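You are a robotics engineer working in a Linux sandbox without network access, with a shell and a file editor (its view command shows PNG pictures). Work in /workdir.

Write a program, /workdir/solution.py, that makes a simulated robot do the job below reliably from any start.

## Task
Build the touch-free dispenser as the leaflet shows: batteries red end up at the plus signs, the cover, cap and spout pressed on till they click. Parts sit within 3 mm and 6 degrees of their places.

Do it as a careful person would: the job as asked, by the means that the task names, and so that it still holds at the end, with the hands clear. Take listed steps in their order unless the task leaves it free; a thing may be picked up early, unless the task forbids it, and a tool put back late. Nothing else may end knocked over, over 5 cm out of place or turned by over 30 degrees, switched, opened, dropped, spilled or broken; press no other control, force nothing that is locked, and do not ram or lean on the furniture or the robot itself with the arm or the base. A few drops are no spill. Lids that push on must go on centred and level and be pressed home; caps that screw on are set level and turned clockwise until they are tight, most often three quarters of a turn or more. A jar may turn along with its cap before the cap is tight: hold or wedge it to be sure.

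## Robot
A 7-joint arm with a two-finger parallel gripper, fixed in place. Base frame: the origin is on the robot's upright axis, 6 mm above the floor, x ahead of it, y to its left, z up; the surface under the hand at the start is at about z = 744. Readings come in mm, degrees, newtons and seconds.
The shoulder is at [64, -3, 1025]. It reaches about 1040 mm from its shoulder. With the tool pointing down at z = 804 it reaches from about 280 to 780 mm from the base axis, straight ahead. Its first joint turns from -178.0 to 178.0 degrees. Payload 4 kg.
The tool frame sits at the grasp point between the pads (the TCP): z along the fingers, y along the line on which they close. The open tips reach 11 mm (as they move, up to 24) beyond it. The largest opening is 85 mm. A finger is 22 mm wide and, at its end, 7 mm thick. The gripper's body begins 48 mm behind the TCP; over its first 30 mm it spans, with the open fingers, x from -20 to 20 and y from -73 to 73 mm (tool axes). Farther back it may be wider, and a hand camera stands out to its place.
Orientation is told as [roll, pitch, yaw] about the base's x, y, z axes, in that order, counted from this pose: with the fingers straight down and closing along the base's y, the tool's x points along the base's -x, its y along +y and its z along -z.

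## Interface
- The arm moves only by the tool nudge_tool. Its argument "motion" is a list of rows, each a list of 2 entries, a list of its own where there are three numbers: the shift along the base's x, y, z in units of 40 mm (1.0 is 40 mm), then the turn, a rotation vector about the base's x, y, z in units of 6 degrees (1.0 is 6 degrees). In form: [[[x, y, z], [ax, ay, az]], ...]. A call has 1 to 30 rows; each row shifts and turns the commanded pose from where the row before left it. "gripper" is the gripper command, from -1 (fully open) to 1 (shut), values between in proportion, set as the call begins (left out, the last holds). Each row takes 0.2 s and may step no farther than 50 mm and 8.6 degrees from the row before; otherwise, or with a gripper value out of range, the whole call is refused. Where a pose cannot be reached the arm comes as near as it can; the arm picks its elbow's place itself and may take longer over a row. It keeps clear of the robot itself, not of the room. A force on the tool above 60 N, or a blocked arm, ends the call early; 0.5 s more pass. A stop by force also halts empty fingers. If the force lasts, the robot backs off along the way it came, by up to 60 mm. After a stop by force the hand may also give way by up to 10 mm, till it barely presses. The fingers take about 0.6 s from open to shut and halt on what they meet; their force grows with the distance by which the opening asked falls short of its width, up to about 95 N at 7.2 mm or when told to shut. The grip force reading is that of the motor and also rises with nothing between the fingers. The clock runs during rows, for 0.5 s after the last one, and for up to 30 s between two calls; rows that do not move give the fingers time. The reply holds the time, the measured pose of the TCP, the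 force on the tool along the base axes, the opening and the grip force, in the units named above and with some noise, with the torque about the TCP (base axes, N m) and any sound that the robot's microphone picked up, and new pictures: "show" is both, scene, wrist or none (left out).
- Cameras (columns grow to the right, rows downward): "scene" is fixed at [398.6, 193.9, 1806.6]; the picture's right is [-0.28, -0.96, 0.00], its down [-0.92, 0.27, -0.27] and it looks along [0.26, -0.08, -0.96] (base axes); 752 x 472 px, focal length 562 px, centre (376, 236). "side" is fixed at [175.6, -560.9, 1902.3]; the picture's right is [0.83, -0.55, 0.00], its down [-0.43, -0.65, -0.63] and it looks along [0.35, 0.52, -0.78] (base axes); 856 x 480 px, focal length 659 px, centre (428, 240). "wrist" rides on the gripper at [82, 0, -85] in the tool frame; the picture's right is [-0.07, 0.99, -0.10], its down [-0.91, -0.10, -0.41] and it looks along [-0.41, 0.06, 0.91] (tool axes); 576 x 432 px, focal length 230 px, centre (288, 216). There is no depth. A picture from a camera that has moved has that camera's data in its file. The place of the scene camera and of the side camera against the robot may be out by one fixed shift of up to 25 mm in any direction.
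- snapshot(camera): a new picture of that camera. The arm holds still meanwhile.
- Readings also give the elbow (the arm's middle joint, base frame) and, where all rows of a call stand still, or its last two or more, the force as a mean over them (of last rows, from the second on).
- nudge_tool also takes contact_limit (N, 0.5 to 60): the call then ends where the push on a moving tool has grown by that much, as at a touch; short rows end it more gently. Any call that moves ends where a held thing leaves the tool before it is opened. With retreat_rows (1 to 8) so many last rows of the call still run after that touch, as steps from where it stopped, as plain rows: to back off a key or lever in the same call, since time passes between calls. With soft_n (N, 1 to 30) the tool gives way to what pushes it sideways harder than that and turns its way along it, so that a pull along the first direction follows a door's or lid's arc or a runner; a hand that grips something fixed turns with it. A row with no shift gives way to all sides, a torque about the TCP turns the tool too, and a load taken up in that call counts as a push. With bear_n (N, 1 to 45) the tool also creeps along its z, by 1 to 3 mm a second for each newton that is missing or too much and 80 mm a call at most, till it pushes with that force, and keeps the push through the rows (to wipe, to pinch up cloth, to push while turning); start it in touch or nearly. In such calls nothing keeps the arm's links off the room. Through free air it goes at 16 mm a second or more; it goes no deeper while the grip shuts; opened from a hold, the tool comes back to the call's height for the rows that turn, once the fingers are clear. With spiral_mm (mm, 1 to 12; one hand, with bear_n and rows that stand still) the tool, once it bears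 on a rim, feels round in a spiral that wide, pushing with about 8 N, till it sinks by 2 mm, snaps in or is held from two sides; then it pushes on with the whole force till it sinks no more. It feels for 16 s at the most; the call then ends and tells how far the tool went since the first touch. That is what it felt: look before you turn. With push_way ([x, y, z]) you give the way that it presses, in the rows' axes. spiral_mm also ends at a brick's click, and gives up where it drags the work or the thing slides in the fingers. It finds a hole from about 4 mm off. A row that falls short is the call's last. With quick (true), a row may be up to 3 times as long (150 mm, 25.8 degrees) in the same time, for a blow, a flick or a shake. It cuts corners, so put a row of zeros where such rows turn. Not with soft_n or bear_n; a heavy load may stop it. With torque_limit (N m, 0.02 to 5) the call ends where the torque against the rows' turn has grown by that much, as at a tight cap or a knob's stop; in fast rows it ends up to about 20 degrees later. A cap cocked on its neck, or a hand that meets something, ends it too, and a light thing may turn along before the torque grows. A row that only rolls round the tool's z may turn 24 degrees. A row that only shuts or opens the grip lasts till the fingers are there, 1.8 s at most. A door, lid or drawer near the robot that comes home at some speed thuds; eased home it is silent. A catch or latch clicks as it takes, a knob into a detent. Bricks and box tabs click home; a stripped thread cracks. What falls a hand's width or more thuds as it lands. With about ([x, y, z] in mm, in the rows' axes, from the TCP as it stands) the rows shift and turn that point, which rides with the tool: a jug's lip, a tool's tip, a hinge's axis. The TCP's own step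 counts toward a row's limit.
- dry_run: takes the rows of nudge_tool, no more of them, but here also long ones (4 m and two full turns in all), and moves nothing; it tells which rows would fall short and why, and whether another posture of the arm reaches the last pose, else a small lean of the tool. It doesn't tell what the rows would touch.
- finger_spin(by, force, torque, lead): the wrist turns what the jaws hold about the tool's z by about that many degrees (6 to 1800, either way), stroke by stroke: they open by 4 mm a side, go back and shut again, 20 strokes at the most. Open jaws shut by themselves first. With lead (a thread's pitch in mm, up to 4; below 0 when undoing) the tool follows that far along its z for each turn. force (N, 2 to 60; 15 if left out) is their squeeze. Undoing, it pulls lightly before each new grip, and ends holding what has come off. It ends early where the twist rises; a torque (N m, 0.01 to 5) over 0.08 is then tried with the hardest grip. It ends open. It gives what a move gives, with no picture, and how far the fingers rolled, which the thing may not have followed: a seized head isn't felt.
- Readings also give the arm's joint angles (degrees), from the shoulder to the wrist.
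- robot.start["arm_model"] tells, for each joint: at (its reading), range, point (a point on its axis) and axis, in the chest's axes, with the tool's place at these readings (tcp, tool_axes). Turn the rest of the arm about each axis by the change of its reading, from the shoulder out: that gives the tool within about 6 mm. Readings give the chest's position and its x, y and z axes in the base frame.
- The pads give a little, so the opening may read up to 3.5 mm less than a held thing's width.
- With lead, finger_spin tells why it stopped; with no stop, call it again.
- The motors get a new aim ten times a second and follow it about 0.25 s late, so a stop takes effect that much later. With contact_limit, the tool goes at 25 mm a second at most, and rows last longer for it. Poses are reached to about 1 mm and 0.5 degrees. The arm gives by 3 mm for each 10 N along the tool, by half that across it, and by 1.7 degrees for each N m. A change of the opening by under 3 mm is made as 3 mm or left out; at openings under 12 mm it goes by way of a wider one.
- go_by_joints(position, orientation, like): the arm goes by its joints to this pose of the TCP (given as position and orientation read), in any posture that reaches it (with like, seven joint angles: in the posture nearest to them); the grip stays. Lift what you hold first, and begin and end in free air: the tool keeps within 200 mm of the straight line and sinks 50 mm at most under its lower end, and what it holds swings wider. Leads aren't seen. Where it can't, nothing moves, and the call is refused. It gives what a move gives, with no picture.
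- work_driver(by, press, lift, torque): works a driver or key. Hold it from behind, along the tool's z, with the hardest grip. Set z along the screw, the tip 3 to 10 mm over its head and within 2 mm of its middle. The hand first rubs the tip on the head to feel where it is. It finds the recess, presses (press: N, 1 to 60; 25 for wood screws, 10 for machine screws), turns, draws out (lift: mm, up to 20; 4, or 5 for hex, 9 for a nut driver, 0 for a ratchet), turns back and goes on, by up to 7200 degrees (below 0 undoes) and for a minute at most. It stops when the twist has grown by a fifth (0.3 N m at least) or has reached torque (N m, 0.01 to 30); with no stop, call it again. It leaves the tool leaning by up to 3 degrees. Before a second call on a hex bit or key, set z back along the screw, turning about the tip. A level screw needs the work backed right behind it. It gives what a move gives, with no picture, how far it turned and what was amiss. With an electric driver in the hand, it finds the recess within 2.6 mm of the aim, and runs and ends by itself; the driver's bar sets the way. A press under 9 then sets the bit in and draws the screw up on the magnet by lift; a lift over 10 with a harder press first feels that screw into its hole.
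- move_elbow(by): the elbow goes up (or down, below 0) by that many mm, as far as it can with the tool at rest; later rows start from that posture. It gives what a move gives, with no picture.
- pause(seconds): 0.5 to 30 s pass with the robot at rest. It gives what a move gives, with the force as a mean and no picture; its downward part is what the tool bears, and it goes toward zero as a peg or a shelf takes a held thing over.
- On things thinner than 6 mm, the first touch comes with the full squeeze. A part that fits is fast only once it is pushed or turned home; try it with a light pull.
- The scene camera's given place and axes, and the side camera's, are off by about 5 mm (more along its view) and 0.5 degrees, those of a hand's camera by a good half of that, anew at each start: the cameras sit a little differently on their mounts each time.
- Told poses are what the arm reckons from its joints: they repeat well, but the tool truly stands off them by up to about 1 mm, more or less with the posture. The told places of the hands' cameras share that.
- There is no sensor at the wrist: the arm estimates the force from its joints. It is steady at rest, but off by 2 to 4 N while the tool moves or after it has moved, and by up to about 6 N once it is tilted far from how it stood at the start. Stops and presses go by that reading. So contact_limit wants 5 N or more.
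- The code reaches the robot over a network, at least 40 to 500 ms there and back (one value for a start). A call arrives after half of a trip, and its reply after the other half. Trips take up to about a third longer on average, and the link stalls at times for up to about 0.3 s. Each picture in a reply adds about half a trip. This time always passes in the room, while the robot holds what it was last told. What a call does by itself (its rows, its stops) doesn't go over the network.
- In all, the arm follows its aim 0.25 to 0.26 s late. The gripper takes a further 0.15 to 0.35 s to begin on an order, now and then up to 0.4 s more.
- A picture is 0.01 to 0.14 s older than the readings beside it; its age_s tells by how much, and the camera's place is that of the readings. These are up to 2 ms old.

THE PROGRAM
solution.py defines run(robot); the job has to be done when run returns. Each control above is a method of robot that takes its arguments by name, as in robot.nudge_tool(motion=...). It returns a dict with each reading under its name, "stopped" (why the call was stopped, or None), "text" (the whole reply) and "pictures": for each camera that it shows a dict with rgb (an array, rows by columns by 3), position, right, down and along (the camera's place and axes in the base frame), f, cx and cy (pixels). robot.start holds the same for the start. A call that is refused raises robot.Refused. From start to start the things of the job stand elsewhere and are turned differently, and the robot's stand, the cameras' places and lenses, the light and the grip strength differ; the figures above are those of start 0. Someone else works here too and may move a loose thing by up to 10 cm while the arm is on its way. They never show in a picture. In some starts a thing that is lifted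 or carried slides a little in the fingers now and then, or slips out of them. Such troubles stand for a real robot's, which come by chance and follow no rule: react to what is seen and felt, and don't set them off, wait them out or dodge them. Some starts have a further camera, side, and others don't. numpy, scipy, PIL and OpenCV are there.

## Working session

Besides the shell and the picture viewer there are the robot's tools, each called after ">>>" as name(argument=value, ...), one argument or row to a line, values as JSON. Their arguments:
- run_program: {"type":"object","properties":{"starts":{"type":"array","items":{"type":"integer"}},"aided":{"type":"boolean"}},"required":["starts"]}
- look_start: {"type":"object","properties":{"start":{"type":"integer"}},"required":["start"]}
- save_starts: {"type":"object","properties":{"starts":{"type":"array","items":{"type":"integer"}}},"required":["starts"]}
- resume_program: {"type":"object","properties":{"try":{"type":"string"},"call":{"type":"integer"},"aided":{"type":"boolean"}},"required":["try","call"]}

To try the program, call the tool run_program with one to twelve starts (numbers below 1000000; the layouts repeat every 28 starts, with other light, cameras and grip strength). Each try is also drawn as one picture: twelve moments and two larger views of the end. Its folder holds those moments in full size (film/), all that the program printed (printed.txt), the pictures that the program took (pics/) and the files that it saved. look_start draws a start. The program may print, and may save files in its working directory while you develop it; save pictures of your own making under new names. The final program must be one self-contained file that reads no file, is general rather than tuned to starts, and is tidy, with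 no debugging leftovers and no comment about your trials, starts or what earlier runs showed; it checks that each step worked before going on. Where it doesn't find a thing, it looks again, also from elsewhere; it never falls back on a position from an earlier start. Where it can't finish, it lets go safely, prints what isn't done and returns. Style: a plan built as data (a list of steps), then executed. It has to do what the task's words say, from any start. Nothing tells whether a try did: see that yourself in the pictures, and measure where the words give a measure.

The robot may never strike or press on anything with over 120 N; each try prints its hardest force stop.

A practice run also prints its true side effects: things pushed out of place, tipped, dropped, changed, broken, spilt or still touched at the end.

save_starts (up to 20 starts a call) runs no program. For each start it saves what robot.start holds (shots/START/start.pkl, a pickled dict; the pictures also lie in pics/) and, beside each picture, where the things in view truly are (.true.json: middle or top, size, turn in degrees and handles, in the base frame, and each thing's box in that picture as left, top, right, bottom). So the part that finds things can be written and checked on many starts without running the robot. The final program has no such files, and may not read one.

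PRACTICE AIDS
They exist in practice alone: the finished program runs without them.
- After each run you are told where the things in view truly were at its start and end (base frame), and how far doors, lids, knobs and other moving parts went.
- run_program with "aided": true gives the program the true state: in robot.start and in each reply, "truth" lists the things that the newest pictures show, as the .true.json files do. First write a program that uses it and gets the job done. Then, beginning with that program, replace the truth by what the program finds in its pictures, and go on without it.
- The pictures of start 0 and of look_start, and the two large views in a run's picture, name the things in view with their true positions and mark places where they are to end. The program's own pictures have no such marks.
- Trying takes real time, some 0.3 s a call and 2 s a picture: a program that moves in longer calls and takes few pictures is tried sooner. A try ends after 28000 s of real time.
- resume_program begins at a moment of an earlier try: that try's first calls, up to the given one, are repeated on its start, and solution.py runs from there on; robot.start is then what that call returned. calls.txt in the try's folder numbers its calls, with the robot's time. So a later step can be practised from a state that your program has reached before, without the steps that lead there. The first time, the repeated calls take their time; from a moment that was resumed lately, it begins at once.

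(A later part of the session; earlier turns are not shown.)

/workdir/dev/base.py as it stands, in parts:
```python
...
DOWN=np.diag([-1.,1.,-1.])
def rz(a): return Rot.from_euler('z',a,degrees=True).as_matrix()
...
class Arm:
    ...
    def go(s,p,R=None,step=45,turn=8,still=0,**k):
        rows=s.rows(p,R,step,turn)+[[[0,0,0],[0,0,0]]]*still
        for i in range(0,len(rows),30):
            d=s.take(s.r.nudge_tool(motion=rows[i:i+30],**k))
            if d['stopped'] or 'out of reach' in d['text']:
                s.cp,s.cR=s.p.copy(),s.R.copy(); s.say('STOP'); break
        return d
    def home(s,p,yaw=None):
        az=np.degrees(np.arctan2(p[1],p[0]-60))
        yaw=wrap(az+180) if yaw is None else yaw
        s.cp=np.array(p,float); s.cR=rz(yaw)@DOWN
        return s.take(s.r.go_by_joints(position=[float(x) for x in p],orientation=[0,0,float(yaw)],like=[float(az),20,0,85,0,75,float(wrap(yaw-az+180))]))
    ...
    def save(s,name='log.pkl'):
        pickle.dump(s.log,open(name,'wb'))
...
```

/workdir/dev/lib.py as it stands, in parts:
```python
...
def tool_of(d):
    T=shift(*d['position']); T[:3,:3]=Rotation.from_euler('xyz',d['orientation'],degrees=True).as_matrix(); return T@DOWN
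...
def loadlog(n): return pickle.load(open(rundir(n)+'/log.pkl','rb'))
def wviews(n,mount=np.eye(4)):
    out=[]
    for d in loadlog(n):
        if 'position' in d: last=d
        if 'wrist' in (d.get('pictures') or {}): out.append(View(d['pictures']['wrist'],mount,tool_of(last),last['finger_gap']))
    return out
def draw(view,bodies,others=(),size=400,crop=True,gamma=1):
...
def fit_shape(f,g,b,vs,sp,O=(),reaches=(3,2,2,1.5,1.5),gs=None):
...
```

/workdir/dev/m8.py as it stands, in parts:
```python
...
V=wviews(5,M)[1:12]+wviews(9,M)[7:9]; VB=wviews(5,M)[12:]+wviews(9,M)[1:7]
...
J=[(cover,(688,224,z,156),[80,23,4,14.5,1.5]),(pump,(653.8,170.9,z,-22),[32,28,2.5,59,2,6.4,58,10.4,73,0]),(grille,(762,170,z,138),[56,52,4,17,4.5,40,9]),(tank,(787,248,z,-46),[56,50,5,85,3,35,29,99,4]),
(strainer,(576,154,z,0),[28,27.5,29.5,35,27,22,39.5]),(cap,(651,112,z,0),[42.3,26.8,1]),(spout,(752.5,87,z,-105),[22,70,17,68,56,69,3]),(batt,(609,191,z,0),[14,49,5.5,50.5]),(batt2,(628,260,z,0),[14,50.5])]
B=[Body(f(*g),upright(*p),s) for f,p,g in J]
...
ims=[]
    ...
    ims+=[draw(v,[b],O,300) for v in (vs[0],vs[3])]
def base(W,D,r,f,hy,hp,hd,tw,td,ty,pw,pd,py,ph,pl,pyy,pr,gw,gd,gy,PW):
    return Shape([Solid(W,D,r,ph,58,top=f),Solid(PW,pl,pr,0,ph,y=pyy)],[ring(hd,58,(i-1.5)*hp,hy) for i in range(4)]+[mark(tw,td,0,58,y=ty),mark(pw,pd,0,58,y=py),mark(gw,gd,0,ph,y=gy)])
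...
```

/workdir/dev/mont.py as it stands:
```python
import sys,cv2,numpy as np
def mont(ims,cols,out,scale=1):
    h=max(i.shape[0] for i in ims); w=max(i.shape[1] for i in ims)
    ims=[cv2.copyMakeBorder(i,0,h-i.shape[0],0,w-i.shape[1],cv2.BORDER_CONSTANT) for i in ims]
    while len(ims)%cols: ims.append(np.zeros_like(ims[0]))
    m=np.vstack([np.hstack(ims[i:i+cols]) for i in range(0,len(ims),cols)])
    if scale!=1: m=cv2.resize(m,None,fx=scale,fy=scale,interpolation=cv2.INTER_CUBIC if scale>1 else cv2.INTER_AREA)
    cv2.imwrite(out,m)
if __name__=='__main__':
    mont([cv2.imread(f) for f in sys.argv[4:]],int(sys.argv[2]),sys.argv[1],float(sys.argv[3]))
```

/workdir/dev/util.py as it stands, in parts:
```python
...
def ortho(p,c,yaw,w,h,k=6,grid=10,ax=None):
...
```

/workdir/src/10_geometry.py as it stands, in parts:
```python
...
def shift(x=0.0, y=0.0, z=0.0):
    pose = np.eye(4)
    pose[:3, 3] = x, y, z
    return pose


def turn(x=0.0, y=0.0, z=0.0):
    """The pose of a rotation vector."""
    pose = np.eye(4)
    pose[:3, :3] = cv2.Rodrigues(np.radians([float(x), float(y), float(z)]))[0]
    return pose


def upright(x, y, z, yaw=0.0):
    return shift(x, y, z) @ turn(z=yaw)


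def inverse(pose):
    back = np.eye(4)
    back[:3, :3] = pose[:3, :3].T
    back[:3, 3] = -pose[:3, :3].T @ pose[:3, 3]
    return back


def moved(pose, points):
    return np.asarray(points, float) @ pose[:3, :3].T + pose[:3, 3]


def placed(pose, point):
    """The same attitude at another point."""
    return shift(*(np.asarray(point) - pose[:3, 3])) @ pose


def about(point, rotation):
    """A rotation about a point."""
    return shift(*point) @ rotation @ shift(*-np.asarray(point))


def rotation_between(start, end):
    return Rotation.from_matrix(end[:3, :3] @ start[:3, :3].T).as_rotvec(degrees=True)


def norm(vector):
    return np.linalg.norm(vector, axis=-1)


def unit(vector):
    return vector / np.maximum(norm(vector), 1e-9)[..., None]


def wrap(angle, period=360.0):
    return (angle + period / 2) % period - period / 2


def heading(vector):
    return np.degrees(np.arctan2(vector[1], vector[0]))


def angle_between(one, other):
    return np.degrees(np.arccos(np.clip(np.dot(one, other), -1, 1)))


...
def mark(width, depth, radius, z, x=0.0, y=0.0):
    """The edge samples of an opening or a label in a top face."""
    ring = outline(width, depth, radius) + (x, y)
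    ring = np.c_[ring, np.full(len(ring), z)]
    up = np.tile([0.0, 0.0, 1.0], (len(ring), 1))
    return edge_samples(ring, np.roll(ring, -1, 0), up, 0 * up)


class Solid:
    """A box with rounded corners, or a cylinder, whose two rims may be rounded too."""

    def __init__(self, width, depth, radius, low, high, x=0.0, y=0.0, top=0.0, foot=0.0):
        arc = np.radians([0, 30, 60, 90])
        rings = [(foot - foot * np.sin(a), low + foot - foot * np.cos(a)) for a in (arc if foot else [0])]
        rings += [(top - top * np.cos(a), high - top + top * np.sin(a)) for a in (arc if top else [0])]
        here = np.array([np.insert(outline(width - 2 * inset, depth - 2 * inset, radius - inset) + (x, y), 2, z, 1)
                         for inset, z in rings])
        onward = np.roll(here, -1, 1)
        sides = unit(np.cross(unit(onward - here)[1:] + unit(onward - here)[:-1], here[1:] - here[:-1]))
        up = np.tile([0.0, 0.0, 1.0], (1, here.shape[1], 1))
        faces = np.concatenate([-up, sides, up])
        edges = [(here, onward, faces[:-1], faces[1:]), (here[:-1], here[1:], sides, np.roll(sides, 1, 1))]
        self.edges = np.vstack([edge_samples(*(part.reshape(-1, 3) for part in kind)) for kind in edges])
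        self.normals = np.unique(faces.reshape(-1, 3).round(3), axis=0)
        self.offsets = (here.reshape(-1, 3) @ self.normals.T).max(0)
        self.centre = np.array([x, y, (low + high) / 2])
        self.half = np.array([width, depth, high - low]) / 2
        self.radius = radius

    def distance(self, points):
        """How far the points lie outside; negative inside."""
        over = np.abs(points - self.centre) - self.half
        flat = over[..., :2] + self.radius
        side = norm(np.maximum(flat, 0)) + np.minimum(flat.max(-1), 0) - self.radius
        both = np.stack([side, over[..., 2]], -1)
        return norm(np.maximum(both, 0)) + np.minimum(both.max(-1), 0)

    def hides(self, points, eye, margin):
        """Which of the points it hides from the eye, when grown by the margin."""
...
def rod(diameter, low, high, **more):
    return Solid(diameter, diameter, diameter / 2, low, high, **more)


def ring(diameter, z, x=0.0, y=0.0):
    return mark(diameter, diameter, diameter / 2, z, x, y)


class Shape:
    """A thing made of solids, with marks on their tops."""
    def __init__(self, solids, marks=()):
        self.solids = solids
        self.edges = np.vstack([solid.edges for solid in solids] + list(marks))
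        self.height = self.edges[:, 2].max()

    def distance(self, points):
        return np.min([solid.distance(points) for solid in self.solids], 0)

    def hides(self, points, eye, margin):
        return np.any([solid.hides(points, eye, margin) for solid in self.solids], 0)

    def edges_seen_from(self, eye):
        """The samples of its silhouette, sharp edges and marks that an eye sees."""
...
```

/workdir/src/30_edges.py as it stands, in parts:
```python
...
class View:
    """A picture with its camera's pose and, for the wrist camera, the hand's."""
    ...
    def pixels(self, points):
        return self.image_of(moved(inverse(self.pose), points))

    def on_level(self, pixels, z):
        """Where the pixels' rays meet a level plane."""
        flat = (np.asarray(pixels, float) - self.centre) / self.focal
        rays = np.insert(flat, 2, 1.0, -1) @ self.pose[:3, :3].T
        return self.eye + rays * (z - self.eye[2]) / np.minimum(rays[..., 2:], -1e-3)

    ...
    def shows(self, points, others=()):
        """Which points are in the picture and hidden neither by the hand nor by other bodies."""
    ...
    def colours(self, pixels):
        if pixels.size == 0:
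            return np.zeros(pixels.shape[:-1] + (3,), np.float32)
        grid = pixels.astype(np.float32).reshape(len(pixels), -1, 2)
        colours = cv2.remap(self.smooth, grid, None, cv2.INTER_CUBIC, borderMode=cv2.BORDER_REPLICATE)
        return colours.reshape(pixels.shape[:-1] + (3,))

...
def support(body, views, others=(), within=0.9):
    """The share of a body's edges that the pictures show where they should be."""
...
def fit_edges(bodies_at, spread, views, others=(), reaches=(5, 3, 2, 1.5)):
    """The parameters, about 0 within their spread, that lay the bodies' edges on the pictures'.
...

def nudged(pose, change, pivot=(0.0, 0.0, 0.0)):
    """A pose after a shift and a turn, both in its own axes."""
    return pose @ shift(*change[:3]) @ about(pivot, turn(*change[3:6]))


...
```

View /workdir/v/a.png

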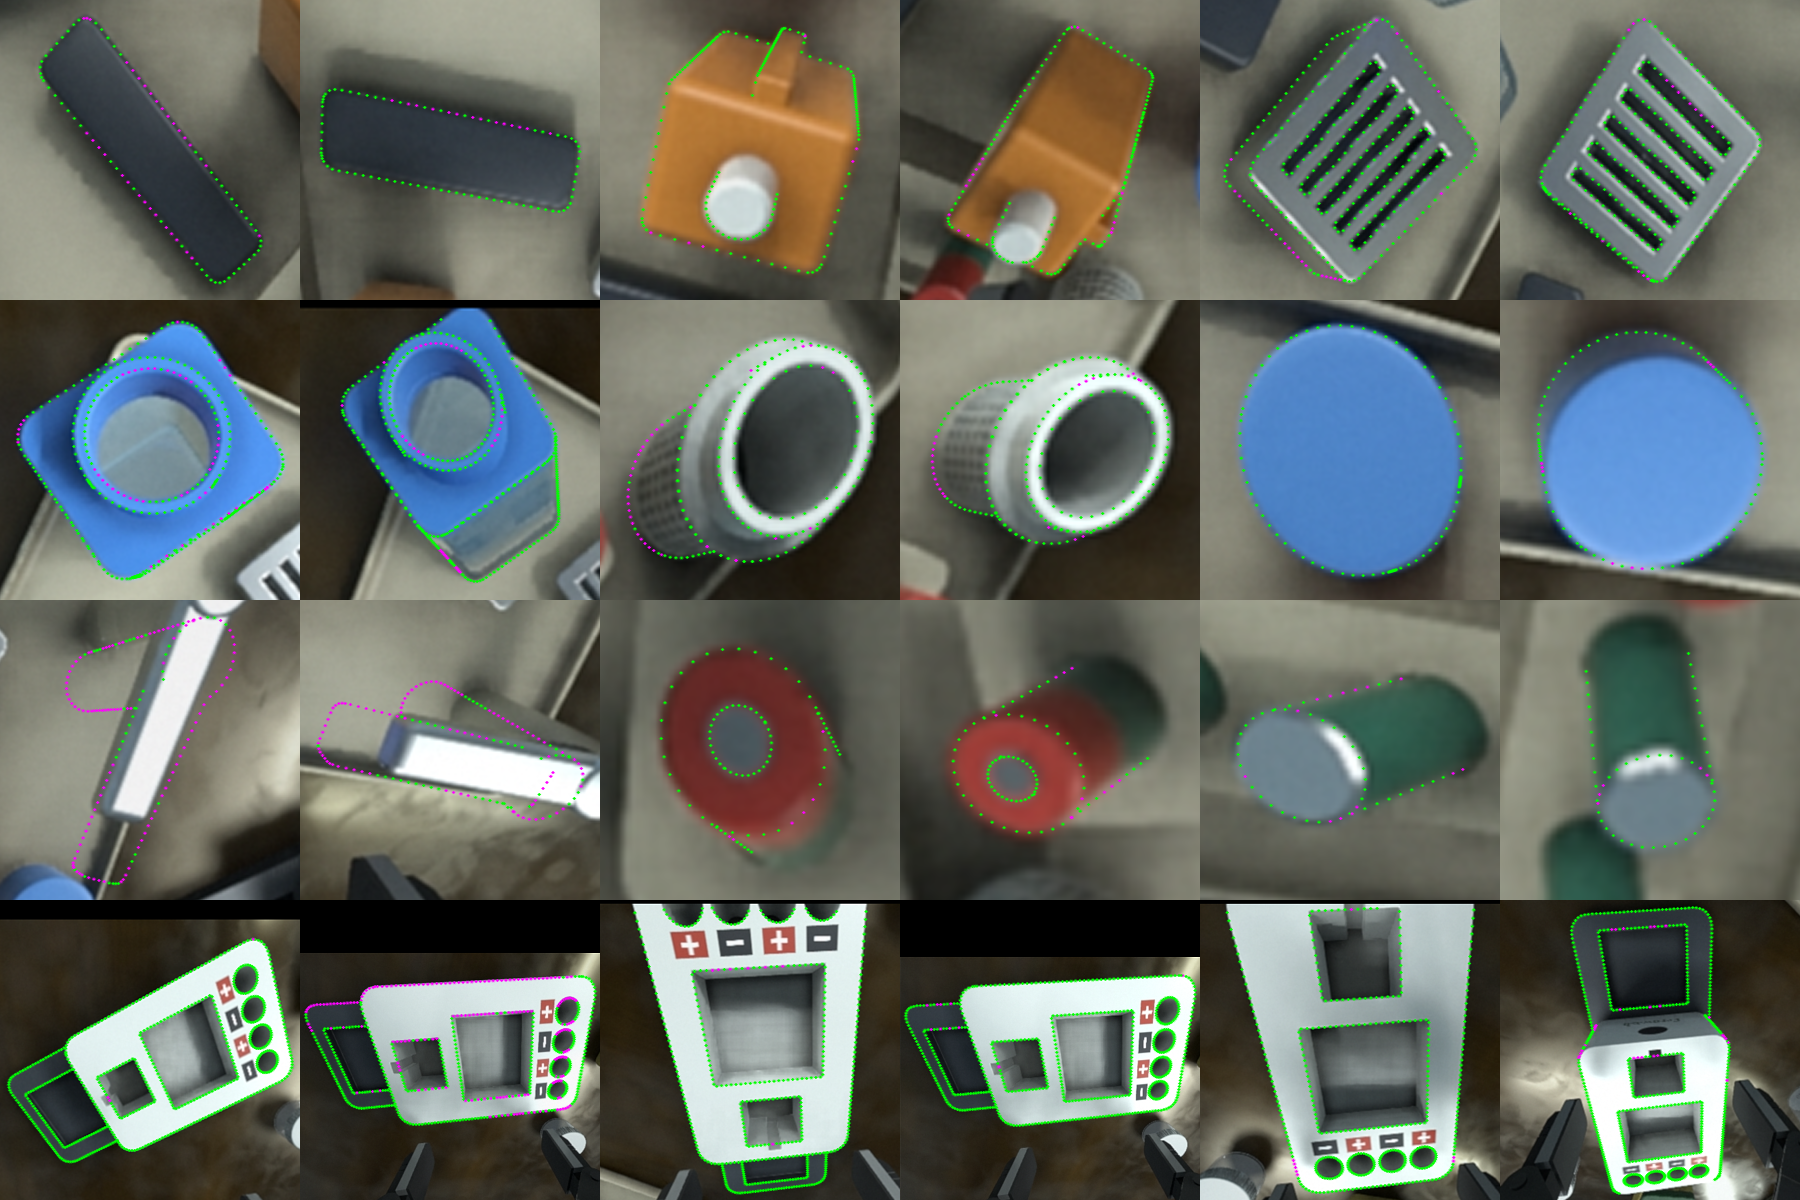

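```bash
cd /workdir; sed -i 's/(752.5,87,z,-105)/(773.5,84,z,-105)/; s/\[7:9\]/[7:11]/' dev/m8.py; python3 - <<'E'
s=open('/workdir/dev/m8.py').read()
s=s[:s.index("def base(")]+"""
b=B[6]; ims=[draw(v,[b],(),300) for v in (V[0],V[4],V[10],V[11],V[12],V[14])]
L=loadlog(7); S=[d for d in L[1:] if 'scene' in d['pictures']]
from util import ortho
for k in (0,15,18,22):
    d=S[k]; T=tool_of(d); ax=np.c_[T[:3,1] if k%3==0 else T[:3,0],T[:3,2]]
    p=dict(d['pictures']['scene']); p['position']=p['position']+p['along']*11+p['down']*10.5+p['right']*4
    ims.append(ortho(p,T[:3,3]+T[:3,2]*35,0,75,75,4,10,ax))
ims+=[cv2.resize(S[k]['pictures']['scene']['rgb'][60:300,256:496,::-1],(300,300)) for k in (20,23)]
W=wviews(7)
ims+=[cv2.resize(W[k].rgb[130:432,130:432,::-1],(300,300)) for k in (3,11,15,23,27,31)]
mont(ims,6,'v/a.png')
"""
open('/workdir/dev/m9.py','w').write(s)
E
python3 dev/m9.py spout
```

```text
spout [773.8   84.38 748.08] [-0.05  0.01  1.  ] -105.3 {'d': 21.38, 'h': 68.9, 'aw': 16.51, 'al': 67.91, 'a0': 56.51, 'a1': 69.66, 'f': 3.05} 0.82
```

View /workdir/v/a.png

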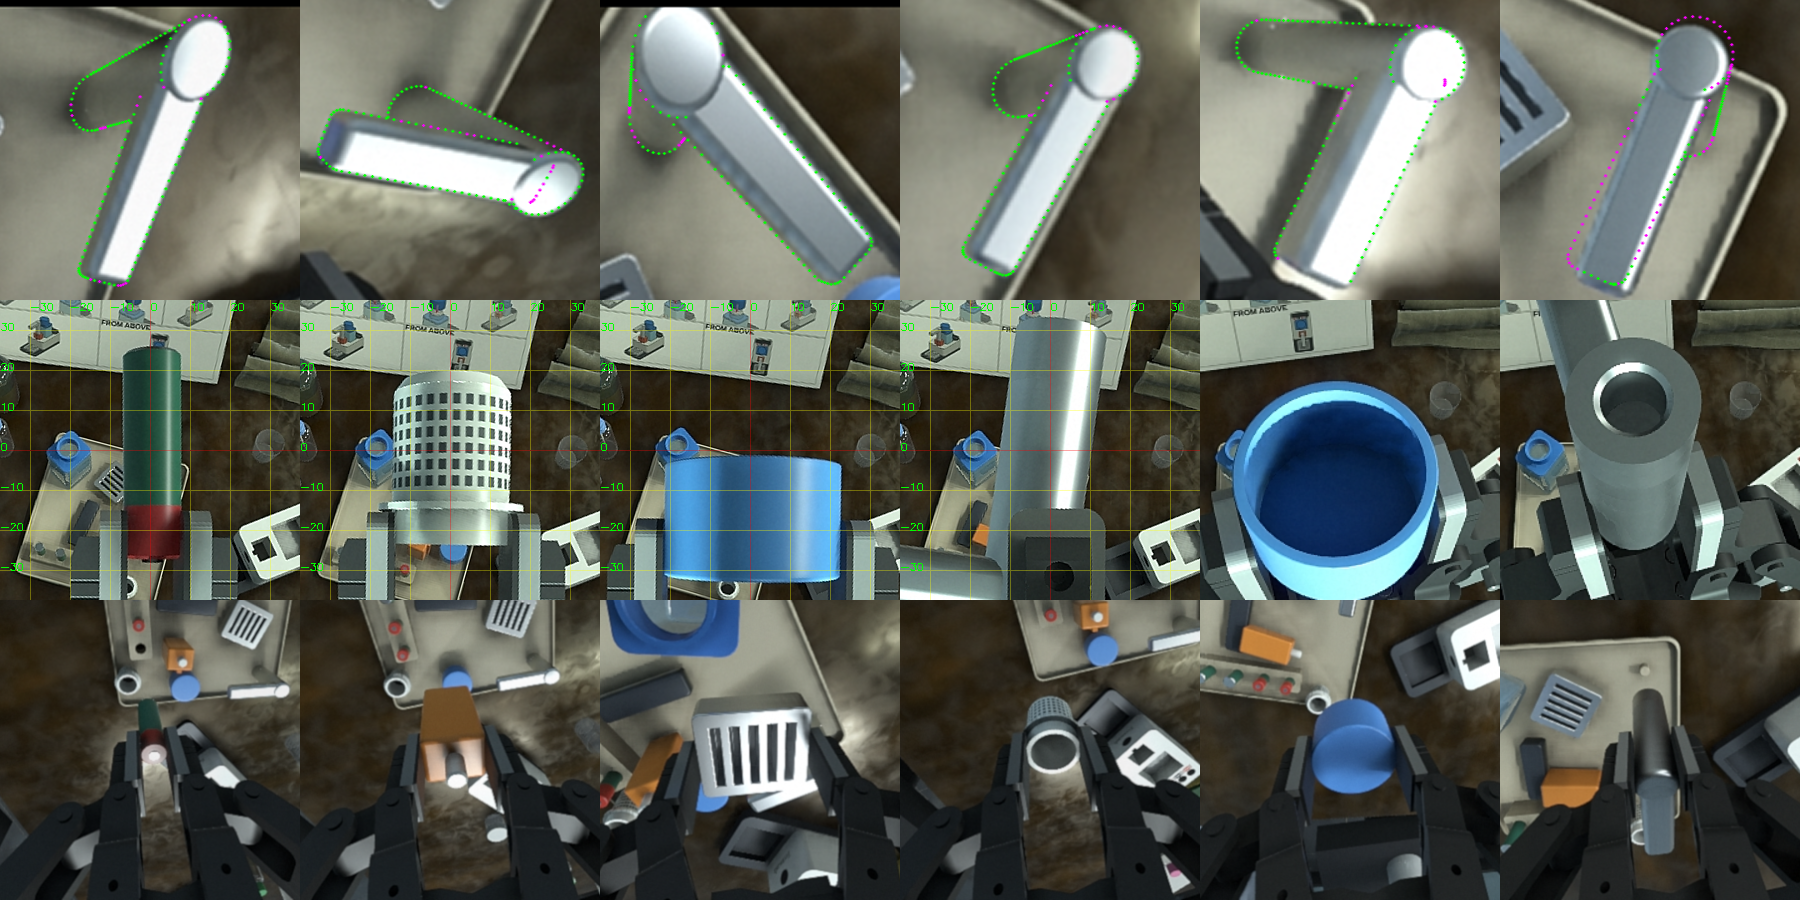

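```bash
cd /workdir; cat > dev/e1.py <<'E'
def run(robot):
    a=Arm(robot)
    Z=[[[0,0,0],[0,0,0]]]
    try:
        a.home([500,0,1000],180)
        R=rz(150)@DOWN
        t=np.array([640,-60,880.])
        a.go(t,R,still=2)
        for ax in (1,0):
            for i in list(range(10))+list(range(8,2,-1)):
                p=t+np.eye(3)[ax]*i*.3
                a.go(p,R,still=1); print(ax,i,np.round(a.p-p,1),np.round(Rot.from_matrix(a.R@R.T).as_rotvec(degrees=True),1),a.d['joint angles'])
        for i in range(10):
            p=t-np.eye(3)[2]*i*1.5
            a.go(p,R,still=1); print(2,i,np.round(a.p-p,1),np.round(Rot.from_matrix(a.R@R.T).as_rotvec(degrees=True),1),a.d['joint angles'])
    finally:
        a.save()
E
cat dev/base.py dev/e1.py > solution.py
```

```text
(no output)
```

>>> run_program(
  starts=[0],
  aided=true,
)

```text
start 0: the program ran to its end; ended at 58 s after 44 calls; force stops 0; side effects: none; picture: runs/010_start0/film.png
truly, at the start (base frame, mm): dispenser base middle [639.0, -77.0, 775.0], turned -158.0 degrees; battery middle [637.0, 294.0, 775.0], turned 54.0 degrees; battery middle [628.0, 260.0, 775.0], turned 5.0 degrees; battery middle [618.0, 225.0, 775.0], turned 36.0 degrees; battery middle [609.0, 191.0, 775.0], turned 179.0 degrees; drip grille middle [762.0, 170.0, 758.0], turned 138.0 degrees; pump cartridge middle [653.0, 169.0, 787.0], turned -22.0 degrees; soap tank middle [787.0, 248.0, 800.0], turned -46.0 degrees; tank strainer middle [576.0, 154.0, 769.0], turned -114.0 degrees; battery cover middle [688.0, 224.0, 756.0], turned 156.0 degrees; tank cap middle [651.0, 112.0, 763.0], turned 38.0 degrees; dispenser spout middle [744.0, 92.0, 784.0], turned -105.0 degrees
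truly, at the end (base frame, mm): dispenser base middle [639.0, -77.0, 775.0], turned -158.0 degrees; battery middle [637.0, 294.0, 775.0], turned 54.0 degrees; battery middle [628.0, 260.0, 775.0], turned 5.0 degrees; battery middle [618.0, 225.0, 775.0], turned 36.0 degrees; battery middle [609.0, 191.0, 775.0], turned 179.0 degrees; drip grille middle [762.0, 170.0, 758.0], turned 138.0 degrees; pump cartridge middle [653.0, 169.0, 787.0], turned -22.0 degrees; soap tank middle [787.0, 248.0, 800.0], turned -46.0 degrees; tank strainer middle [576.0, 154.0, 769.0], turned -114.0 degrees; battery cover middle [688.0, 224.0, 756.0], turned 156.0 degrees; tank cap middle [651.0, 112.0, 763.0], turned 38.0 degrees; dispenser spout middle [744.0, 92.0, 784.0], turned -105.0 degrees; jar lid middle [578.0, -241.0, 774.0], turned 5.0 degrees; dosing cup middle [824.0, -91.0, 769.0], turned -118.0 degrees; travel jar middle [578.0, -241.0, 760.0], turned 5.0 degrees; sponge middle [711.0, -286.0, 761.0]

1 7 [-0.3 -0.3  0. ] [-0.1 -0.   0.2] [0.5, 45.1, 12.3, 70.4, -9.5, 65.4, -17.5]
1 6 [-0.2  0.   0.1] [-0.1 -0.   0.2] [0.5, 45.1, 12.4, 70.4, -9.5, 65.4, -17.6]
1 5 [-0.2  0.3  0.1] [-0.1 -0.   0.2] [0.5, 45.1, 12.4, 70.4, -9.5, 65.4, -17.6]
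1 4 [-0.2  0.6  0.1] [-0.1 -0.   0.2] [0.5, 45.1, 12.4, 70.4, -9.5, 65.4, -17.6]
1 3 [ 0.4 -0.3 -0.1] [-0.1 -0.   0.2] [0.3, 45.2, 12.3, 70.2, -9.5, 65.5, -17.4]
0 0 [-0.1 -0.4 -0.1] [-0.1 -0.   0.1] [0.2, 45.2, 12.3, 70.3, -9.5, 65.4, -17.4]
0 1 [-0.4 -0.2  0. ] [-0.1 -0.   0.2] [0.2, 45.1, 12.3, 70.3, -9.5, 65.4, -17.4]
0 2 [-0.7 -0.3 -0.1] [-0.1 -0.   0.2] [0.2, 45.2, 12.3, 70.3, -9.5, 65.4, -17.4]
0 3 [-0.2 -0.3  0. ] [-0.1 -0.   0.2] [0.3, 45.2, 12.3, 70.1, -9.5, 65.6, -17.4]
0 4 [-0.5 -0.2  0.2] [-0.1 -0.   0.2] [0.3, 45.2, 12.3, 70.1, -9.5, 65.6, -17.4]
0 5 [-0.8 -0.3  0.1] [-0.1 -0.   0.2] [0.3, 45.2, 12.3, 70.1, -9.5, 65.6, -17.4]
0 6 [ 0.  -0.6  0.3] [-0.1 -0.   0.2] [0.2, 45.4, 12.3, 69.8, -9.5, 65.7, -17.4]
0 7 [-0.2 -0.5  0.3] [-0.1 -0.   0.2] [0.2, 45.4, 12.3, 69.8, -9.5, 65.7, -17.4]
0 8 [-0.6 -0.5  0.3] [-0.1 -0.   0.2] [0.2, 45.4, 12.3, 69.8, -9.5, 65.7, -17.4]
0 9 [0.4 0.4 0.3] [-0.1 -0.   0.2] [0.3, 45.5, 12.3, 69.5, -9.5, 65.9, -17.5]
0 8 [0.7 0.4 0.3] [-0.1 -0.   0.2] [0.3, 45.5, 12.3, 69.5, -9.5, 65.9, -17.5]
0 7 [-0.1  0.5  0.2] [-0.1 -0.   0.2] [0.3, 45.4, 12.3, 69.8, -9.5, 65.7, -17.5]
0 6 [0.2 0.5 0.1] [-0.1 -0.   0.2] [0.3, 45.4, 12.3, 69.8, -9.5, 65.7, -17.5]
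0 5 [ 0.2 -0.5  0. ] [-0.1 -0.   0.2] [0.2, 45.4, 12.3, 69.8, -9.5, 65.7, -17.4]
0 4 [ 0.5 -0.4  0.2] [-0.1 -0.   0.2] [0.2, 45.3, 12.3, 69.8, -9.5, 65.7, -17.4]
0 3 [ 0.  -0.1  0.4] [-0.1 -0.   0.2] [0.3, 45.2, 12.3, 70.1, -9.5, 65.6, -17.4]
2 0 [ 0.1 -0.1  0.2] [-0.1 -0.   0.2] [0.3, 45.1, 12.3, 70.3, -9.5, 65.5, -17.4]
2 1 [0.2 0.  0.2] [-0.1 -0.   0.2] [0.3, 45.2, 12.3, 70.4, -9.5, 65.3, -17.4]
2 2 [ 0.1 -0.3  0. ] [-0.1 -0.   0.2] [0.3, 45.3, 12.3, 70.5, -9.5, 65.0, -17.4]
2 3 [ 0.1 -0.1  0.4] [-0.1 -0.   0.2] [0.3, 45.4, 12.3, 70.6, -9.5, 64.9, -17.3]
2 4 [ 0.2 -0.1 -0.3] [-0.1 -0.   0.2] [0.3, 45.5, 12.3, 70.7, -9.5, 64.6, -17.3]
2 5 [-0.2  0.1  0.4] [-0.1 -0.   0.2] [0.2, 45.6, 12.3, 70.8, -9.6, 64.5, -17.3]
2 6 [ 0.  -0.2 -0.3] [-0.1 -0.   0.2] [0.2, 45.7, 12.2, 70.9, -9.6, 64.2, -17.3]
2 7 [ 0.  -0.1 -0.5] [-0.1 -0.   0.2] [0.2, 45.8, 12.2, 71.0, -9.6, 64.0, -17.3]
2 8 [ 0.1 -0.2  0. ] [-0.1 -0.   0.2] [0.2, 45.9, 12.2, 71.1, -9.6, 63.9, -17.3]
2 9 [ 0.1  0.  -0.4] [-0.1 -0.   0.2] [0.2, 46.0, 12.2, 71.3, -9.6, 63.6, -17.2]
```

```bash
cd /workdir; cat > dev/m10.py <<'E'
from lib import *
M=shift(-2.97,-1.02,2.76)@turn(.36,.11,-.35)
V=wviews(5,M)[1:12]+wviews(9,M)[7:9]; s=1.044
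def tray(w,d,r,h,t,rw,rd,rx,ry,rr,rh): return Shape([Solid(w,d,r,0,h),Solid(rw,rd,rr,h,rh,x=rx,y=ry)],[mark(w-2*t,d-2*t,r-t,h)])
T=upright(700.2,190.3,743.9,-105); print(moved(inverse(T),[622.2,242.8,744])/s)
g=[230,250,12,11,3.7,128,24,-29,-85,4,26]
b=Body(tray(*g),T,s)
b=fit_shape(tray,g,b,V,np.array([2,2,.01,.01,.01,1]),reaches=(5,4,3,3,2,2,1.5))
mont([draw(v,[b],(),400,False) for v in (V[0],V[8],V[11])],3,'v/a.png')
E
python3 dev/m10.py
```

```text
[-29.24 -85.18   0.1 ]
tray [699.58 190.22 743.9 ] [ 0. -0.  1.] -105.1 {'w': 230.33, 'd': 250.44, 'r': 12.17, 'h': 11.43, 't': 2.7, 'rw': 132.42, 'rd': 24.5, 'rx': -29.24, 'ry': -82.08, 'rr': 4.79, 'rh': 26.21} 0.79
```

View /workdir/v/a.png

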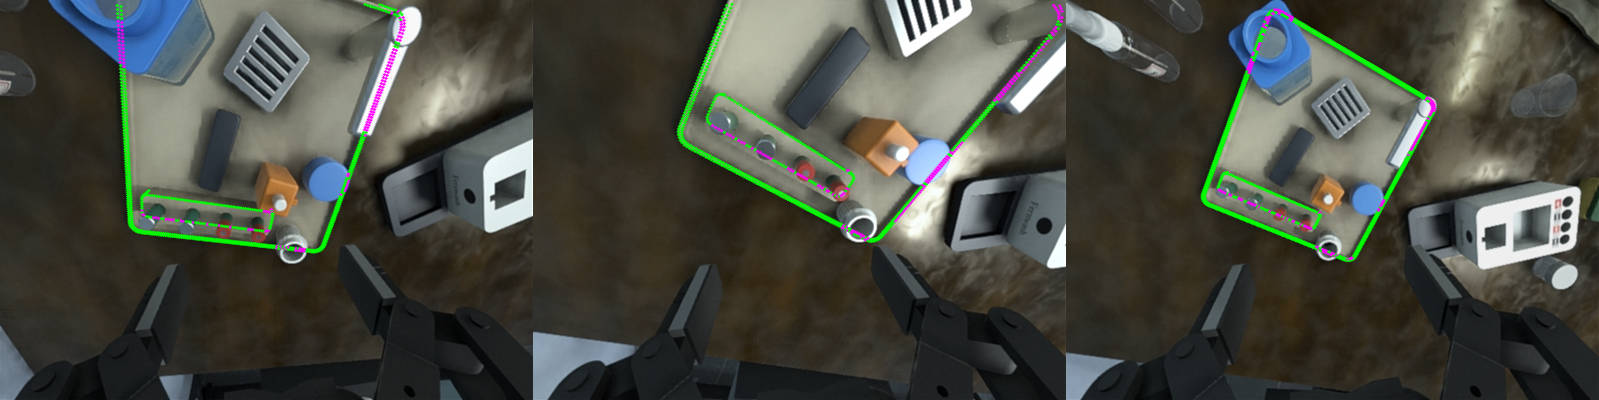

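```bash
cd /workdir; sed -i 's/g=\[230,250,12,11,3.7,128,24,-29,-85,4,26\]/g=[230,250,12,11.4,2.7,132,30,-29,-85,4,26]/; s/(5,4,3,3,2,2,1.5)/(2,2,1.5)/' dev/m10.py; python3 dev/m10.py
python3 - <<'E'
s=open('/workdir/src/10_geometry.py').read()
s=s.replace("top=0.0, foot=0.0):","top=0.0, foot=0.0, paint=None):")
s=s.replace("""        self.radius = radius
""","""        self.radius, self.paint, self.corners = radius, paint, here.reshape(-1, 3)
""")
s=s.replace("        self.height = self.edges[:, 2].max()\n","        self.corners = np.vstack([solid.corners for solid in solids])\n        self.height = self.corners[:, 2].max()\n")
open('/workdir/src/10_geometry.py','w').write(s)
E
cat > src/25_things.py <<'E'


# ---------------------------------------------------------------- the things

# Nominal sizes; the whole kit is larger or smaller by one factor, which is measured.
# The base's y runs from its drip tray to its batteries.
DECK, PLINTH, TRAY_FLOOR = 58.0, 14.4, 4.0
WELLS, WELL_Y, SIGN_Y = (-27.0, -9.0, 9.0, 27.0), 53.1, 39.1
TANK_Y, PUMP_Y, GRILLE_Y = 5.1, -44.9, -103.9

BASE = Shape(
    [Solid(90.3, 140.3, 11, PLINTH, DECK), Solid(91.5, 210.7, 11.6, 0, PLINTH, y=-34.4, paint="dark")],
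    [ring(15, DECK, x, WELL_Y) for x in WELLS] + [mark(13.1, 8.9, 0, DECK, x, SIGN_Y) for x in WELLS]
    + [mark(57.2, 51.1, 0, DECK, y=TANK_Y), mark(33.1, 29.1, 0, DECK, y=PUMP_Y),
       mark(57.3, 53.2, 0, PLINTH, y=GRILLE_Y)])
TRAY = Shape([Solid(230, 250, 12, 0, TRAY_FLOOR), Solid(132, 30, 4.5, TRAY_FLOOR, 26, x=-29, y=-85)],
             [mark(230.3, 250.4, 12, 11.5)])
TRAY_RIM = Shape([Solid(230, 4, 0, 0, 12, y=y) for y in (-123, 123)]
                 + [Solid(4, 250, 0, 0, 12, x=x) for x in (-113, 113)])
RED_UP = Shape([rod(13.9, 0, 37, foot=0.7, paint="green"), rod(13.9, 37, 49.2, paint="red"), rod(5.2, 49.2, 50.5)])
RED_DOWN = Shape([rod(5.2, 0, 1.3), rod(13.9, 1.3, 13.5, paint="red"), rod(13.9, 13.5, 48, paint="green"),
                  rod(13.9, 48, 50.2)])
COVER = Shape([Solid(79.8, 22.9, 4.3, 0, 14.4, top=1.5, paint="dark")])
PUMP = Shape([Solid(31.7, 27.8, 2.6, 0, 59.8, top=2.3, foot=2.3, paint="orange"),
              Solid(5.6, 8, 0.8, 0, 58.6, y=-14, top=0.8), rod(10, 59.8, 73, top=0.8, paint="white")])
GRILLE = Shape([Solid(56, 52, 4.5, 0, 16.7)], [mark(4.1, 35.8, 0, 16.7, x) for x in (-18, -9, 0, 9, 18)])
TANK = Shape([Solid(56, 50, 7.5, 0, 83), Solid(56, 49.8, 7, 83, 85.5, top=0.8, paint="blue"), rod(36.4, 85.5, 98.8)],
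             [ring(31, 98.8)])
STRAINER = Shape([rod(28.6, 0, 30, foot=3.5), rod(35.4, 30, 31.5, paint="white"), rod(28.8, 31.5, 39.8)],
                 [ring(23.4, 39.8)])
CAP = Shape([rod(42.3, 0, 27, top=1.0, paint="blue")])
SPOUT = Shape([rod(21.8, 0, 70, top=1.5), Solid(16.4, 64, 3, 56.3, 69.3, y=-36, top=3, foot=3)])
E
cat > src/35_find.py <<'E'


# ------------------------------------------------------------ finding things

Sighting = namedtuple("Sighting", "merit body")


def ramp(value, low, high):
    return np.clip((value - low) / (high - low), 0, 1)


def likeness(rgb, paint):
    """How well each colour, from 0 to 1, passes for a paint."""
    hue, saturation, value = cv2.cvtColor(np.clip(rgb, 1, 255).reshape(-1, 1, 3), cv2.COLOR_RGB2HSV)[:, 0].T
    if paint == "dark":
        match = ramp(value, 150, 90) * ramp(saturation * value, 60, 35)
    elif paint == "white":
        match = ramp(value, 50, 110) * ramp(saturation, 0.45, 0.25)
    else:
        middle, span = {"red": (0, 13), "orange": (27, 17), "green": (155, 30), "blue": (218, 25)}[paint]
        match = ramp(np.abs(wrap(hue - middle)), span + 8, span) * ramp(saturation, 0.18, 0.35)
    return match.reshape(rgb.shape[:-1])


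def paint_match(body, views, others=()):
    """How well the pictures show a body's colours where they should be."""
    steps = np.array(list(itertools.product(np.linspace(-0.75, 0.75, 5), repeat=3)))
    matches = [1.0]
    for solid in body.shape.solids:
        if solid.paint is None:
            continue
        inner = solid.centre + solid.half * steps
        inner = inner[solid.distance(solid.centre + solid.half * steps * 1.2) < 0]
        seen = []
        for view in views:
            eye = moved(inverse(body.pose), view.eye) / body.scale
            points = moved(body.pose, inner * body.scale)
            shown = view.shows(points, others)
            for other in body.shape.solids:
                if other is not solid:
                    shown &= ~other.hides(inner, eye, 0.0)
            seen += list(view.colours(view.pixels(points[shown])))
        if len(seen) >= 8:
            matches.append(likeness(np.array(seen), solid.paint).mean())
    return min(matches)


def merit(body, views, others=()):
    return support(body, views, others) * ramp(paint_match(body, views, others), -0.2, 0.7)


def plan_view(views, centre, z, cell, count, paint):
    """The pictures laid on a level plane: maps of their edges' direction and of a paint."""
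    line = (np.arange(count) - count // 2) * cell
    points = np.dstack(list(np.meshgrid(centre[0] + line, centre[1] + line)) + [np.full((count, count), z)])
    total, seen = np.zeros((count, count, 3), np.float32), np.zeros((count, count, 1), np.float32)
    for view in views:
        sparse = points[::6, ::6]
        shown = view.shows(sparse.reshape(-1, 3)).reshape(sparse.shape[:2])
        shown = cv2.resize(shown.astype(np.float32), (count, count))[..., None]
        image = cv2.GaussianBlur(view.colours(view.pixels(points)), (0, 0), 0.7)
        gx, gy = (cv2.Sobel(image, cv2.CV_32F, dx, 1 - dx, scale=0.125) for dx in (1, 0))
        energy = (gx * gx + gy * gy).sum(-1) + 16.0
        colour = likeness(image, paint) if paint else 0 * energy
        total += shown * np.dstack([(gx * gx - gy * gy).sum(-1) / energy, 2 * (gx * gy).sum(-1) / energy, colour])
        seen += shown
    return total / (seen + 0.3)


def top_edges(body):
    """The edge samples that a body shows from above at its most telling height."""
    edges = body.shape.edges_seen_from(moved(inverse(body.pose), middle_of(body) + (0, 0, 400)) / body.scale)
    points, directions = moved(body.pose, edges[:, :3] * body.scale), edges[:, 3:6] @ body.pose[:3, :3].T
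    level = np.abs(points[:, None, 2] - points[:, 2]) < 2.5
    keep = level[(level @ edges[:, 12]).argmax()]
    return points[keep], directions[keep], edges[keep, 12]


def middle_of(body):
    corners = body.shape.corners
    return moved(body.pose, (corners.min(0) + corners.max(0)) / 2 * body.scale)


def likely_places(body, views, radius, sweep, cell, number):
    """The best matches of a body's top when slid by up to radius and turned through sweep degrees."""
    points, directions, lengths = top_edges(body)
    pivot = (points.min(0) + points.max(0)) / 2
    extent = int(norm(points - pivot).max() / cell) + 2
    paint = next((solid.paint for solid in body.shape.solids if len(body.shape.solids) == 1
                  or solid.paint in ("blue", "orange")), None)
    room = int(radius / cell)
    maps = plan_view(views, pivot, pivot[2], cell, 2 * (room + extent) + 1, paint)
    turns = int(np.radians(sweep) * extent / 2.5) + 1
    peaks = []
    for yaw in ((np.arange(turns) + 0.5) / turns - 0.5) * sweep:
        cells = np.rint(moved(turn(z=yaw), points - pivot)[:, :2] / cell).astype(np.int32) + extent
        angles = 2 * np.radians(heading(directions.T) + yaw + 90)
        stencil = np.zeros((2 * extent + 1, 2 * extent + 1, 3), np.float32)
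        cv2.fillConvexPoly(stencil, cv2.convexHull(cells), (0, 0, 1))
        stencil *= 0.5 / stencil.sum()
        np.add.at(stencil, (cells[:, 1], cells[:, 0]),
                  np.c_[np.cos(angles), np.sin(angles), 0 * angles] * lengths[:, None] / lengths.sum())
        scores = cv2.matchTemplate(maps, stencil, cv2.TM_CCORR)
        for _ in range(number):
            _, score, _, spot = cv2.minMaxLoc(scores)
            peaks.append((score, (np.array(spot) - room) * cell, yaw))
            cv2.circle(scores, spot, 5, -1, -1)
    best = []
    for score, slide, yaw in sorted(peaks, key=lambda peak: -peak[0]):
        if len(best) < number and all(norm(slide - other) > 6 * cell or abs(wrap(yaw - angle)) > 30
                                      for other, angle in best):
            best.append((slide, yaw))
    return [body._replace(pose=shift(*slide) @ about(pivot, turn(z=yaw)) @ body.pose) for slide, yaw in best]


def find(guesses, views, radius, sweep, spread, others=(), cell=1.0, number=5):
    """Sightings of a thing round the guessed bodies, the best first."""
    sightings = []
    for guess in guesses:
        for body in likely_places(guess, views, radius, sweep, cell, number):
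            body = fit_pose(body, views, spread, others, (4, 2.5, 1.5))
            sightings.append(Sighting(merit(body, views, others), body))
    return sorted(sightings, key=lambda sighting: -sighting.merit)
E
python3 - <<'E'
s=open('/workdir/src/30_edges.py').read()
i=s.index("def nudged(")
s=s[:i]+'''def nudged(pose, change, pivot=None):
    """A pose after a turn about a pivot (its own origin if none) and a shift."""
    return shift(*change[:3]) @ about(pose[:3, 3] if pivot is None else pivot, turn(*change[3:6])) @ pose


def fit_pose(body, views, spread, others=(), reaches=(5, 3, 2, 1.5)):
    """A body with its pose refined; the spread is that of its shift and turn."""
    change = fit_edges(lambda trial: [body._replace(pose=nudged(body.pose, trial))] * len(views),
                       spread, views, others, reaches)
    return body._replace(pose=nudged(body.pose, change))
'''
open('/workdir/src/30_edges.py','w').write(s)
E
cat > src/40_arm.py <<'E'


# ------------------------------------------------------------------- the arm

def hand_pose(point, yaw):
    """The hand at a point with its fingers straight down."""
    return upright(*point, yaw) @ DOWN


def lean_of(tool):
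    """The rotation vector that tips an upright hand into this pose's direction."""
    axis = np.cross((0, 0, -1), tool[:3, 2])
    return unit(axis) * angle_between((0, 0, -1), tool[:3, 2])


class Arm:
    """Moves the hand, keeping track of the commanded pose and the latest readings."""

    STILL = [[0, 0, 0], [0, 0, 0]]

    def __init__(self, robot):
        self.robot, self.mount, self.clicks = robot, np.eye(4), 0
        model = robot.start["arm_model"]
        joints = np.array(model["point"])
        self.shoulder = np.array(robot.start["chest position"]) + np.r_[joints[0, :2], joints[1, 2]]
        self.hand_length = norm(joints[5] - model["tcp"])
        self.upper_arm, self.forearm = norm(joints[3] - joints[1]), norm(joints[5] - joints[3])
        self.read(robot.start)
        self.aim, self.opening = self.pose, FULLY_OPEN

    def read(self, reply):
        self.reply, self.gap = reply, reply["finger_gap"]
        self.force = np.array(reply.get("mean force", reply["wrist_force"]))
        self.pose = shift(*reply["position"])
        self.pose[:3, :3] = Rotation.from_euler("xyz", reply["orientation"], degrees=True).as_matrix() @ DOWN[:3, :3]
        self.clicks += "click" in reply["text"]

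    def outward(self, point):
        return unit((point - self.shoulder) * (1, 1, 0))

    def easy_yaw(self, point):
        """The hand's yaw with the wrist in the middle of its range."""
        return heading(self.outward(point)) + 180

    def twist(self, tool):
        """How far the wrist is turned from the middle of its range."""
        return wrap(heading((turn(*-lean_of(tool)) @ tool @ DOWN)[:, 0]) - self.easy_yaw(tool[:3, 3]))

    def wrist(self, tool):
        return tool[:3, 3] - self.hand_length * tool[:3, 2] - self.shoulder

    def spare_reach(self, tool):
        return self.upper_arm + self.forearm - norm(self.wrist(tool))

    def wrist_bend(self, tool):
        """How far the hand is bent down from the forearm's line, with the elbow up."""
        wrist = self.wrist(tool)
        span, out = norm(wrist), unit(wrist * (1, 1, 0))
        corner = np.arccos(np.clip((self.forearm ** 2 + span ** 2 - self.upper_arm ** 2)
                                   / (2 * self.forearm * span), -1, 1))
        return np.degrees(np.arcsin(wrist[2] / span) - corner) + 90 - heading((-tool[2, 2], tool[:3, 2] @ out))

    def within_reach(self, tool, pivot=None, spare=15.0):
        """The pose, leant about the pivot just enough for the arm to reach it."""
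        pivot = tool[:3, 3] if pivot is None else pivot
        lean = about(pivot, turn(*np.cross(self.outward(pivot), (0, 0, 0.25))))
        for _ in range(240):
            if self.spare_reach(tool) >= spare and self.wrist_bend(tool) < 110:
                break
            tool = lean @ tool
        return tool

    def follow(self, poses, still=0, **options):
        """Goes through the poses, one a row; tells whether it got to the last."""
        rows = [[((end - start)[:3, 3] / 40).tolist(), (rotation_between(start, end) / 6).tolist()]
                for start, end in zip([self.aim] + poses, poses)] + [self.STILL] * still
        show = options.pop("show", "none")
        for first in range(0, len(rows), 30):
            self.read(self.robot.nudge_tool(motion=rows[first:first + 30], **options,
                                            show=show if first + 30 >= len(rows) else "none"))
            if self.reply["stopped"] or "out of reach" in self.reply["text"] or "bear_n" in options:
                self.aim = self.pose
                return False
        self.aim = poses[-1] if poses else self.aim
        return True

    def line(self, goal, pace=10.0, **options):
        """Goes straight to a pose, at pace mm a row."""
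        travel, rotation = (goal - self.aim)[:3, 3], rotation_between(self.aim, goal)
        count = int(max(norm(travel) / pace, norm(rotation) / 4)) + 1
        return self.follow([nudged(self.aim, np.r_[travel, rotation] * row / count)
                            for row in range(1, count + 1)], **options)

    def travel(self, goal, height, **options):
        """Rises to a height, swings over without winding the wrist past its ends, and sinks to the goal."""
        def coordinates(tool, z, twist):
            offset = tool[:3, 3] - self.shoulder
            return np.r_[norm(offset[:2]), heading(offset), z, twist, lean_of(tool)[:2]]

        def pose_at(radius, bearing, z, twist, lean_x, lean_y):
            point = np.r_[self.shoulder[:2] + radius * turn(z=bearing)[:2, 0], z]
            spare = min(15.0, *(self.spare_reach(end) + norm(point - end[:3, 3]) / 10 for end in (self.aim, goal)))
            return self.within_reach(nudged(hand_pose(point, bearing + 180 + twist), (0, 0, 0, lean_x, lean_y, 0)),
                                     spare=spare - 0.01)

        joint = self.reply["joint angles"][6]
        twists = joint + wrap(self.twist(self.aim) - joint), self.twist(goal)
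        corners = np.array([coordinates(self.aim, self.aim[2, 3], twists[0]),
                            coordinates(self.aim, max(height, self.aim[2, 3]), twists[0]),
                            coordinates(goal, max(height, goal[2, 3]), twists[1]),
                            coordinates(goal, goal[2, 3], twists[1])])
        poses = []
        for start, end in zip(corners, corners[1:]):
            rows = norm((end - start) / (22, 1.8, 22, 5, 3, 3))
            count = int(rows + 2 * np.sqrt(rows) + 0.9)
            poses += [pose_at(*start + (end - start) * (1 - np.cos(np.pi * row / count)) / 2)
                      for row in range(1, count + 1)]
        return self.follow(self.eased(poses[:-1] + [goal]), **options)

    def eased(self, poses):
        """The same way, with rows put in wherever one would be too long."""
        way = [self.aim]
        for pose in poses:
            start, step = way[-1], np.r_[(pose - way[-1])[:3, 3], rotation_between(way[-1], pose)]
            count = int(max(norm(step[:3]) / 45, norm(step[3:]) / 8.4)) + 1
            way += [nudged(start, step * row / count) for row in range(1, count + 1)]
        return way[1:]

    def set_gap(self, gap):
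        self.opening = float(np.clip(gap, 0, FULLY_OPEN))
        self.follow([], still=1, gripper=1 - 2 * self.opening / FULLY_OPEN)

    def look(self):
        """A wrist picture, taken once the hand has come to rest."""
        self.follow([], still=1, show="wrist")
        return View(self.reply["pictures"]["wrist"], self.mount, self.pose, self.gap)
E
cat > dev/survey.py <<'E'


def run(robot):
    import pickle
    log=[robot.start]
    rd=Arm.read
    def read(self,reply): log.append(reply); rd(self,reply)
    Arm.read=read
    arm=Arm(robot)
    try:
        T={t['name']:t for t in robot.start['truth']}
        sc=View(robot.start['pictures']['scene']); c=sc.on_level(sc.centre,750)
        p=arm.shoulder+arm.outward(c)*500; p[2]=1090; yaw=wrap(arm.easy_yaw(p))
        arm.read(robot.go_by_joints(position=p.tolist(),orientation=[0,0,float(yaw)],like=[float(wrap(yaw+180)),25,0,70,0,85,0])); arm.aim=arm.pose
        v=arm.look(); cam=(inverse(v.tool)@v.pose)[:3,3]
        def view(t,dist,twist,tilt=0,ahead=10):
            tool=turn(*np.cross(arm.outward(t),(0,0,tilt)))@hand_pose((0,0,0),arm.easy_yaw(t)+twist)
            tool=placed(tool,t-moved(tool,cam+dist*turn(y=-ahead)[:3,2]))
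            tool=arm.within_reach(tool,t)
            ok=arm.travel(tool,min(t[2]+60,900)); 
            if not ok: print(arm.reply['text'])
            return arm.look()
        b=T['dispenser base']; B=np.array(b['centre'])+turn(z=b['yaw'])[:3,1]*25; B[2]=b['foot_top_z'][1]
        for d,tw,ti in [(280,0,0),(200,-90,0),(190,0,20),(200,90,0),(190,0,-12)]: view(B,d,tw,ti)
        C=(np.array(T['soap tank']['centre'])+T['tank strainer']['centre'])/2; C[2]=b['foot_top_z'][0]+30
        for d,tw,ti in [(330,0,0),(250,-70,0),(250,70,0)]: view(C,d,tw,ti,18)
    finally:
        pickle.dump(log[1:],open('log.pkl','wb'))
E
cat src/*.py dev/survey.py > solution.py
```

```text
[-29.24 -85.18   0.1 ]
tray [699.56 190.23 743.9 ] [ 0. -0.  1.] -105.1 {'w': 230.35, 'd': 250.46, 'r': 12.17, 'h': 11.41, 't': 2.69, 'rw': 132.26, 'rd': 30.25, 'rx': -29.18, 'ry': -84.85, 'rr': 4.71, 'rh': 26.49} 0.82
```

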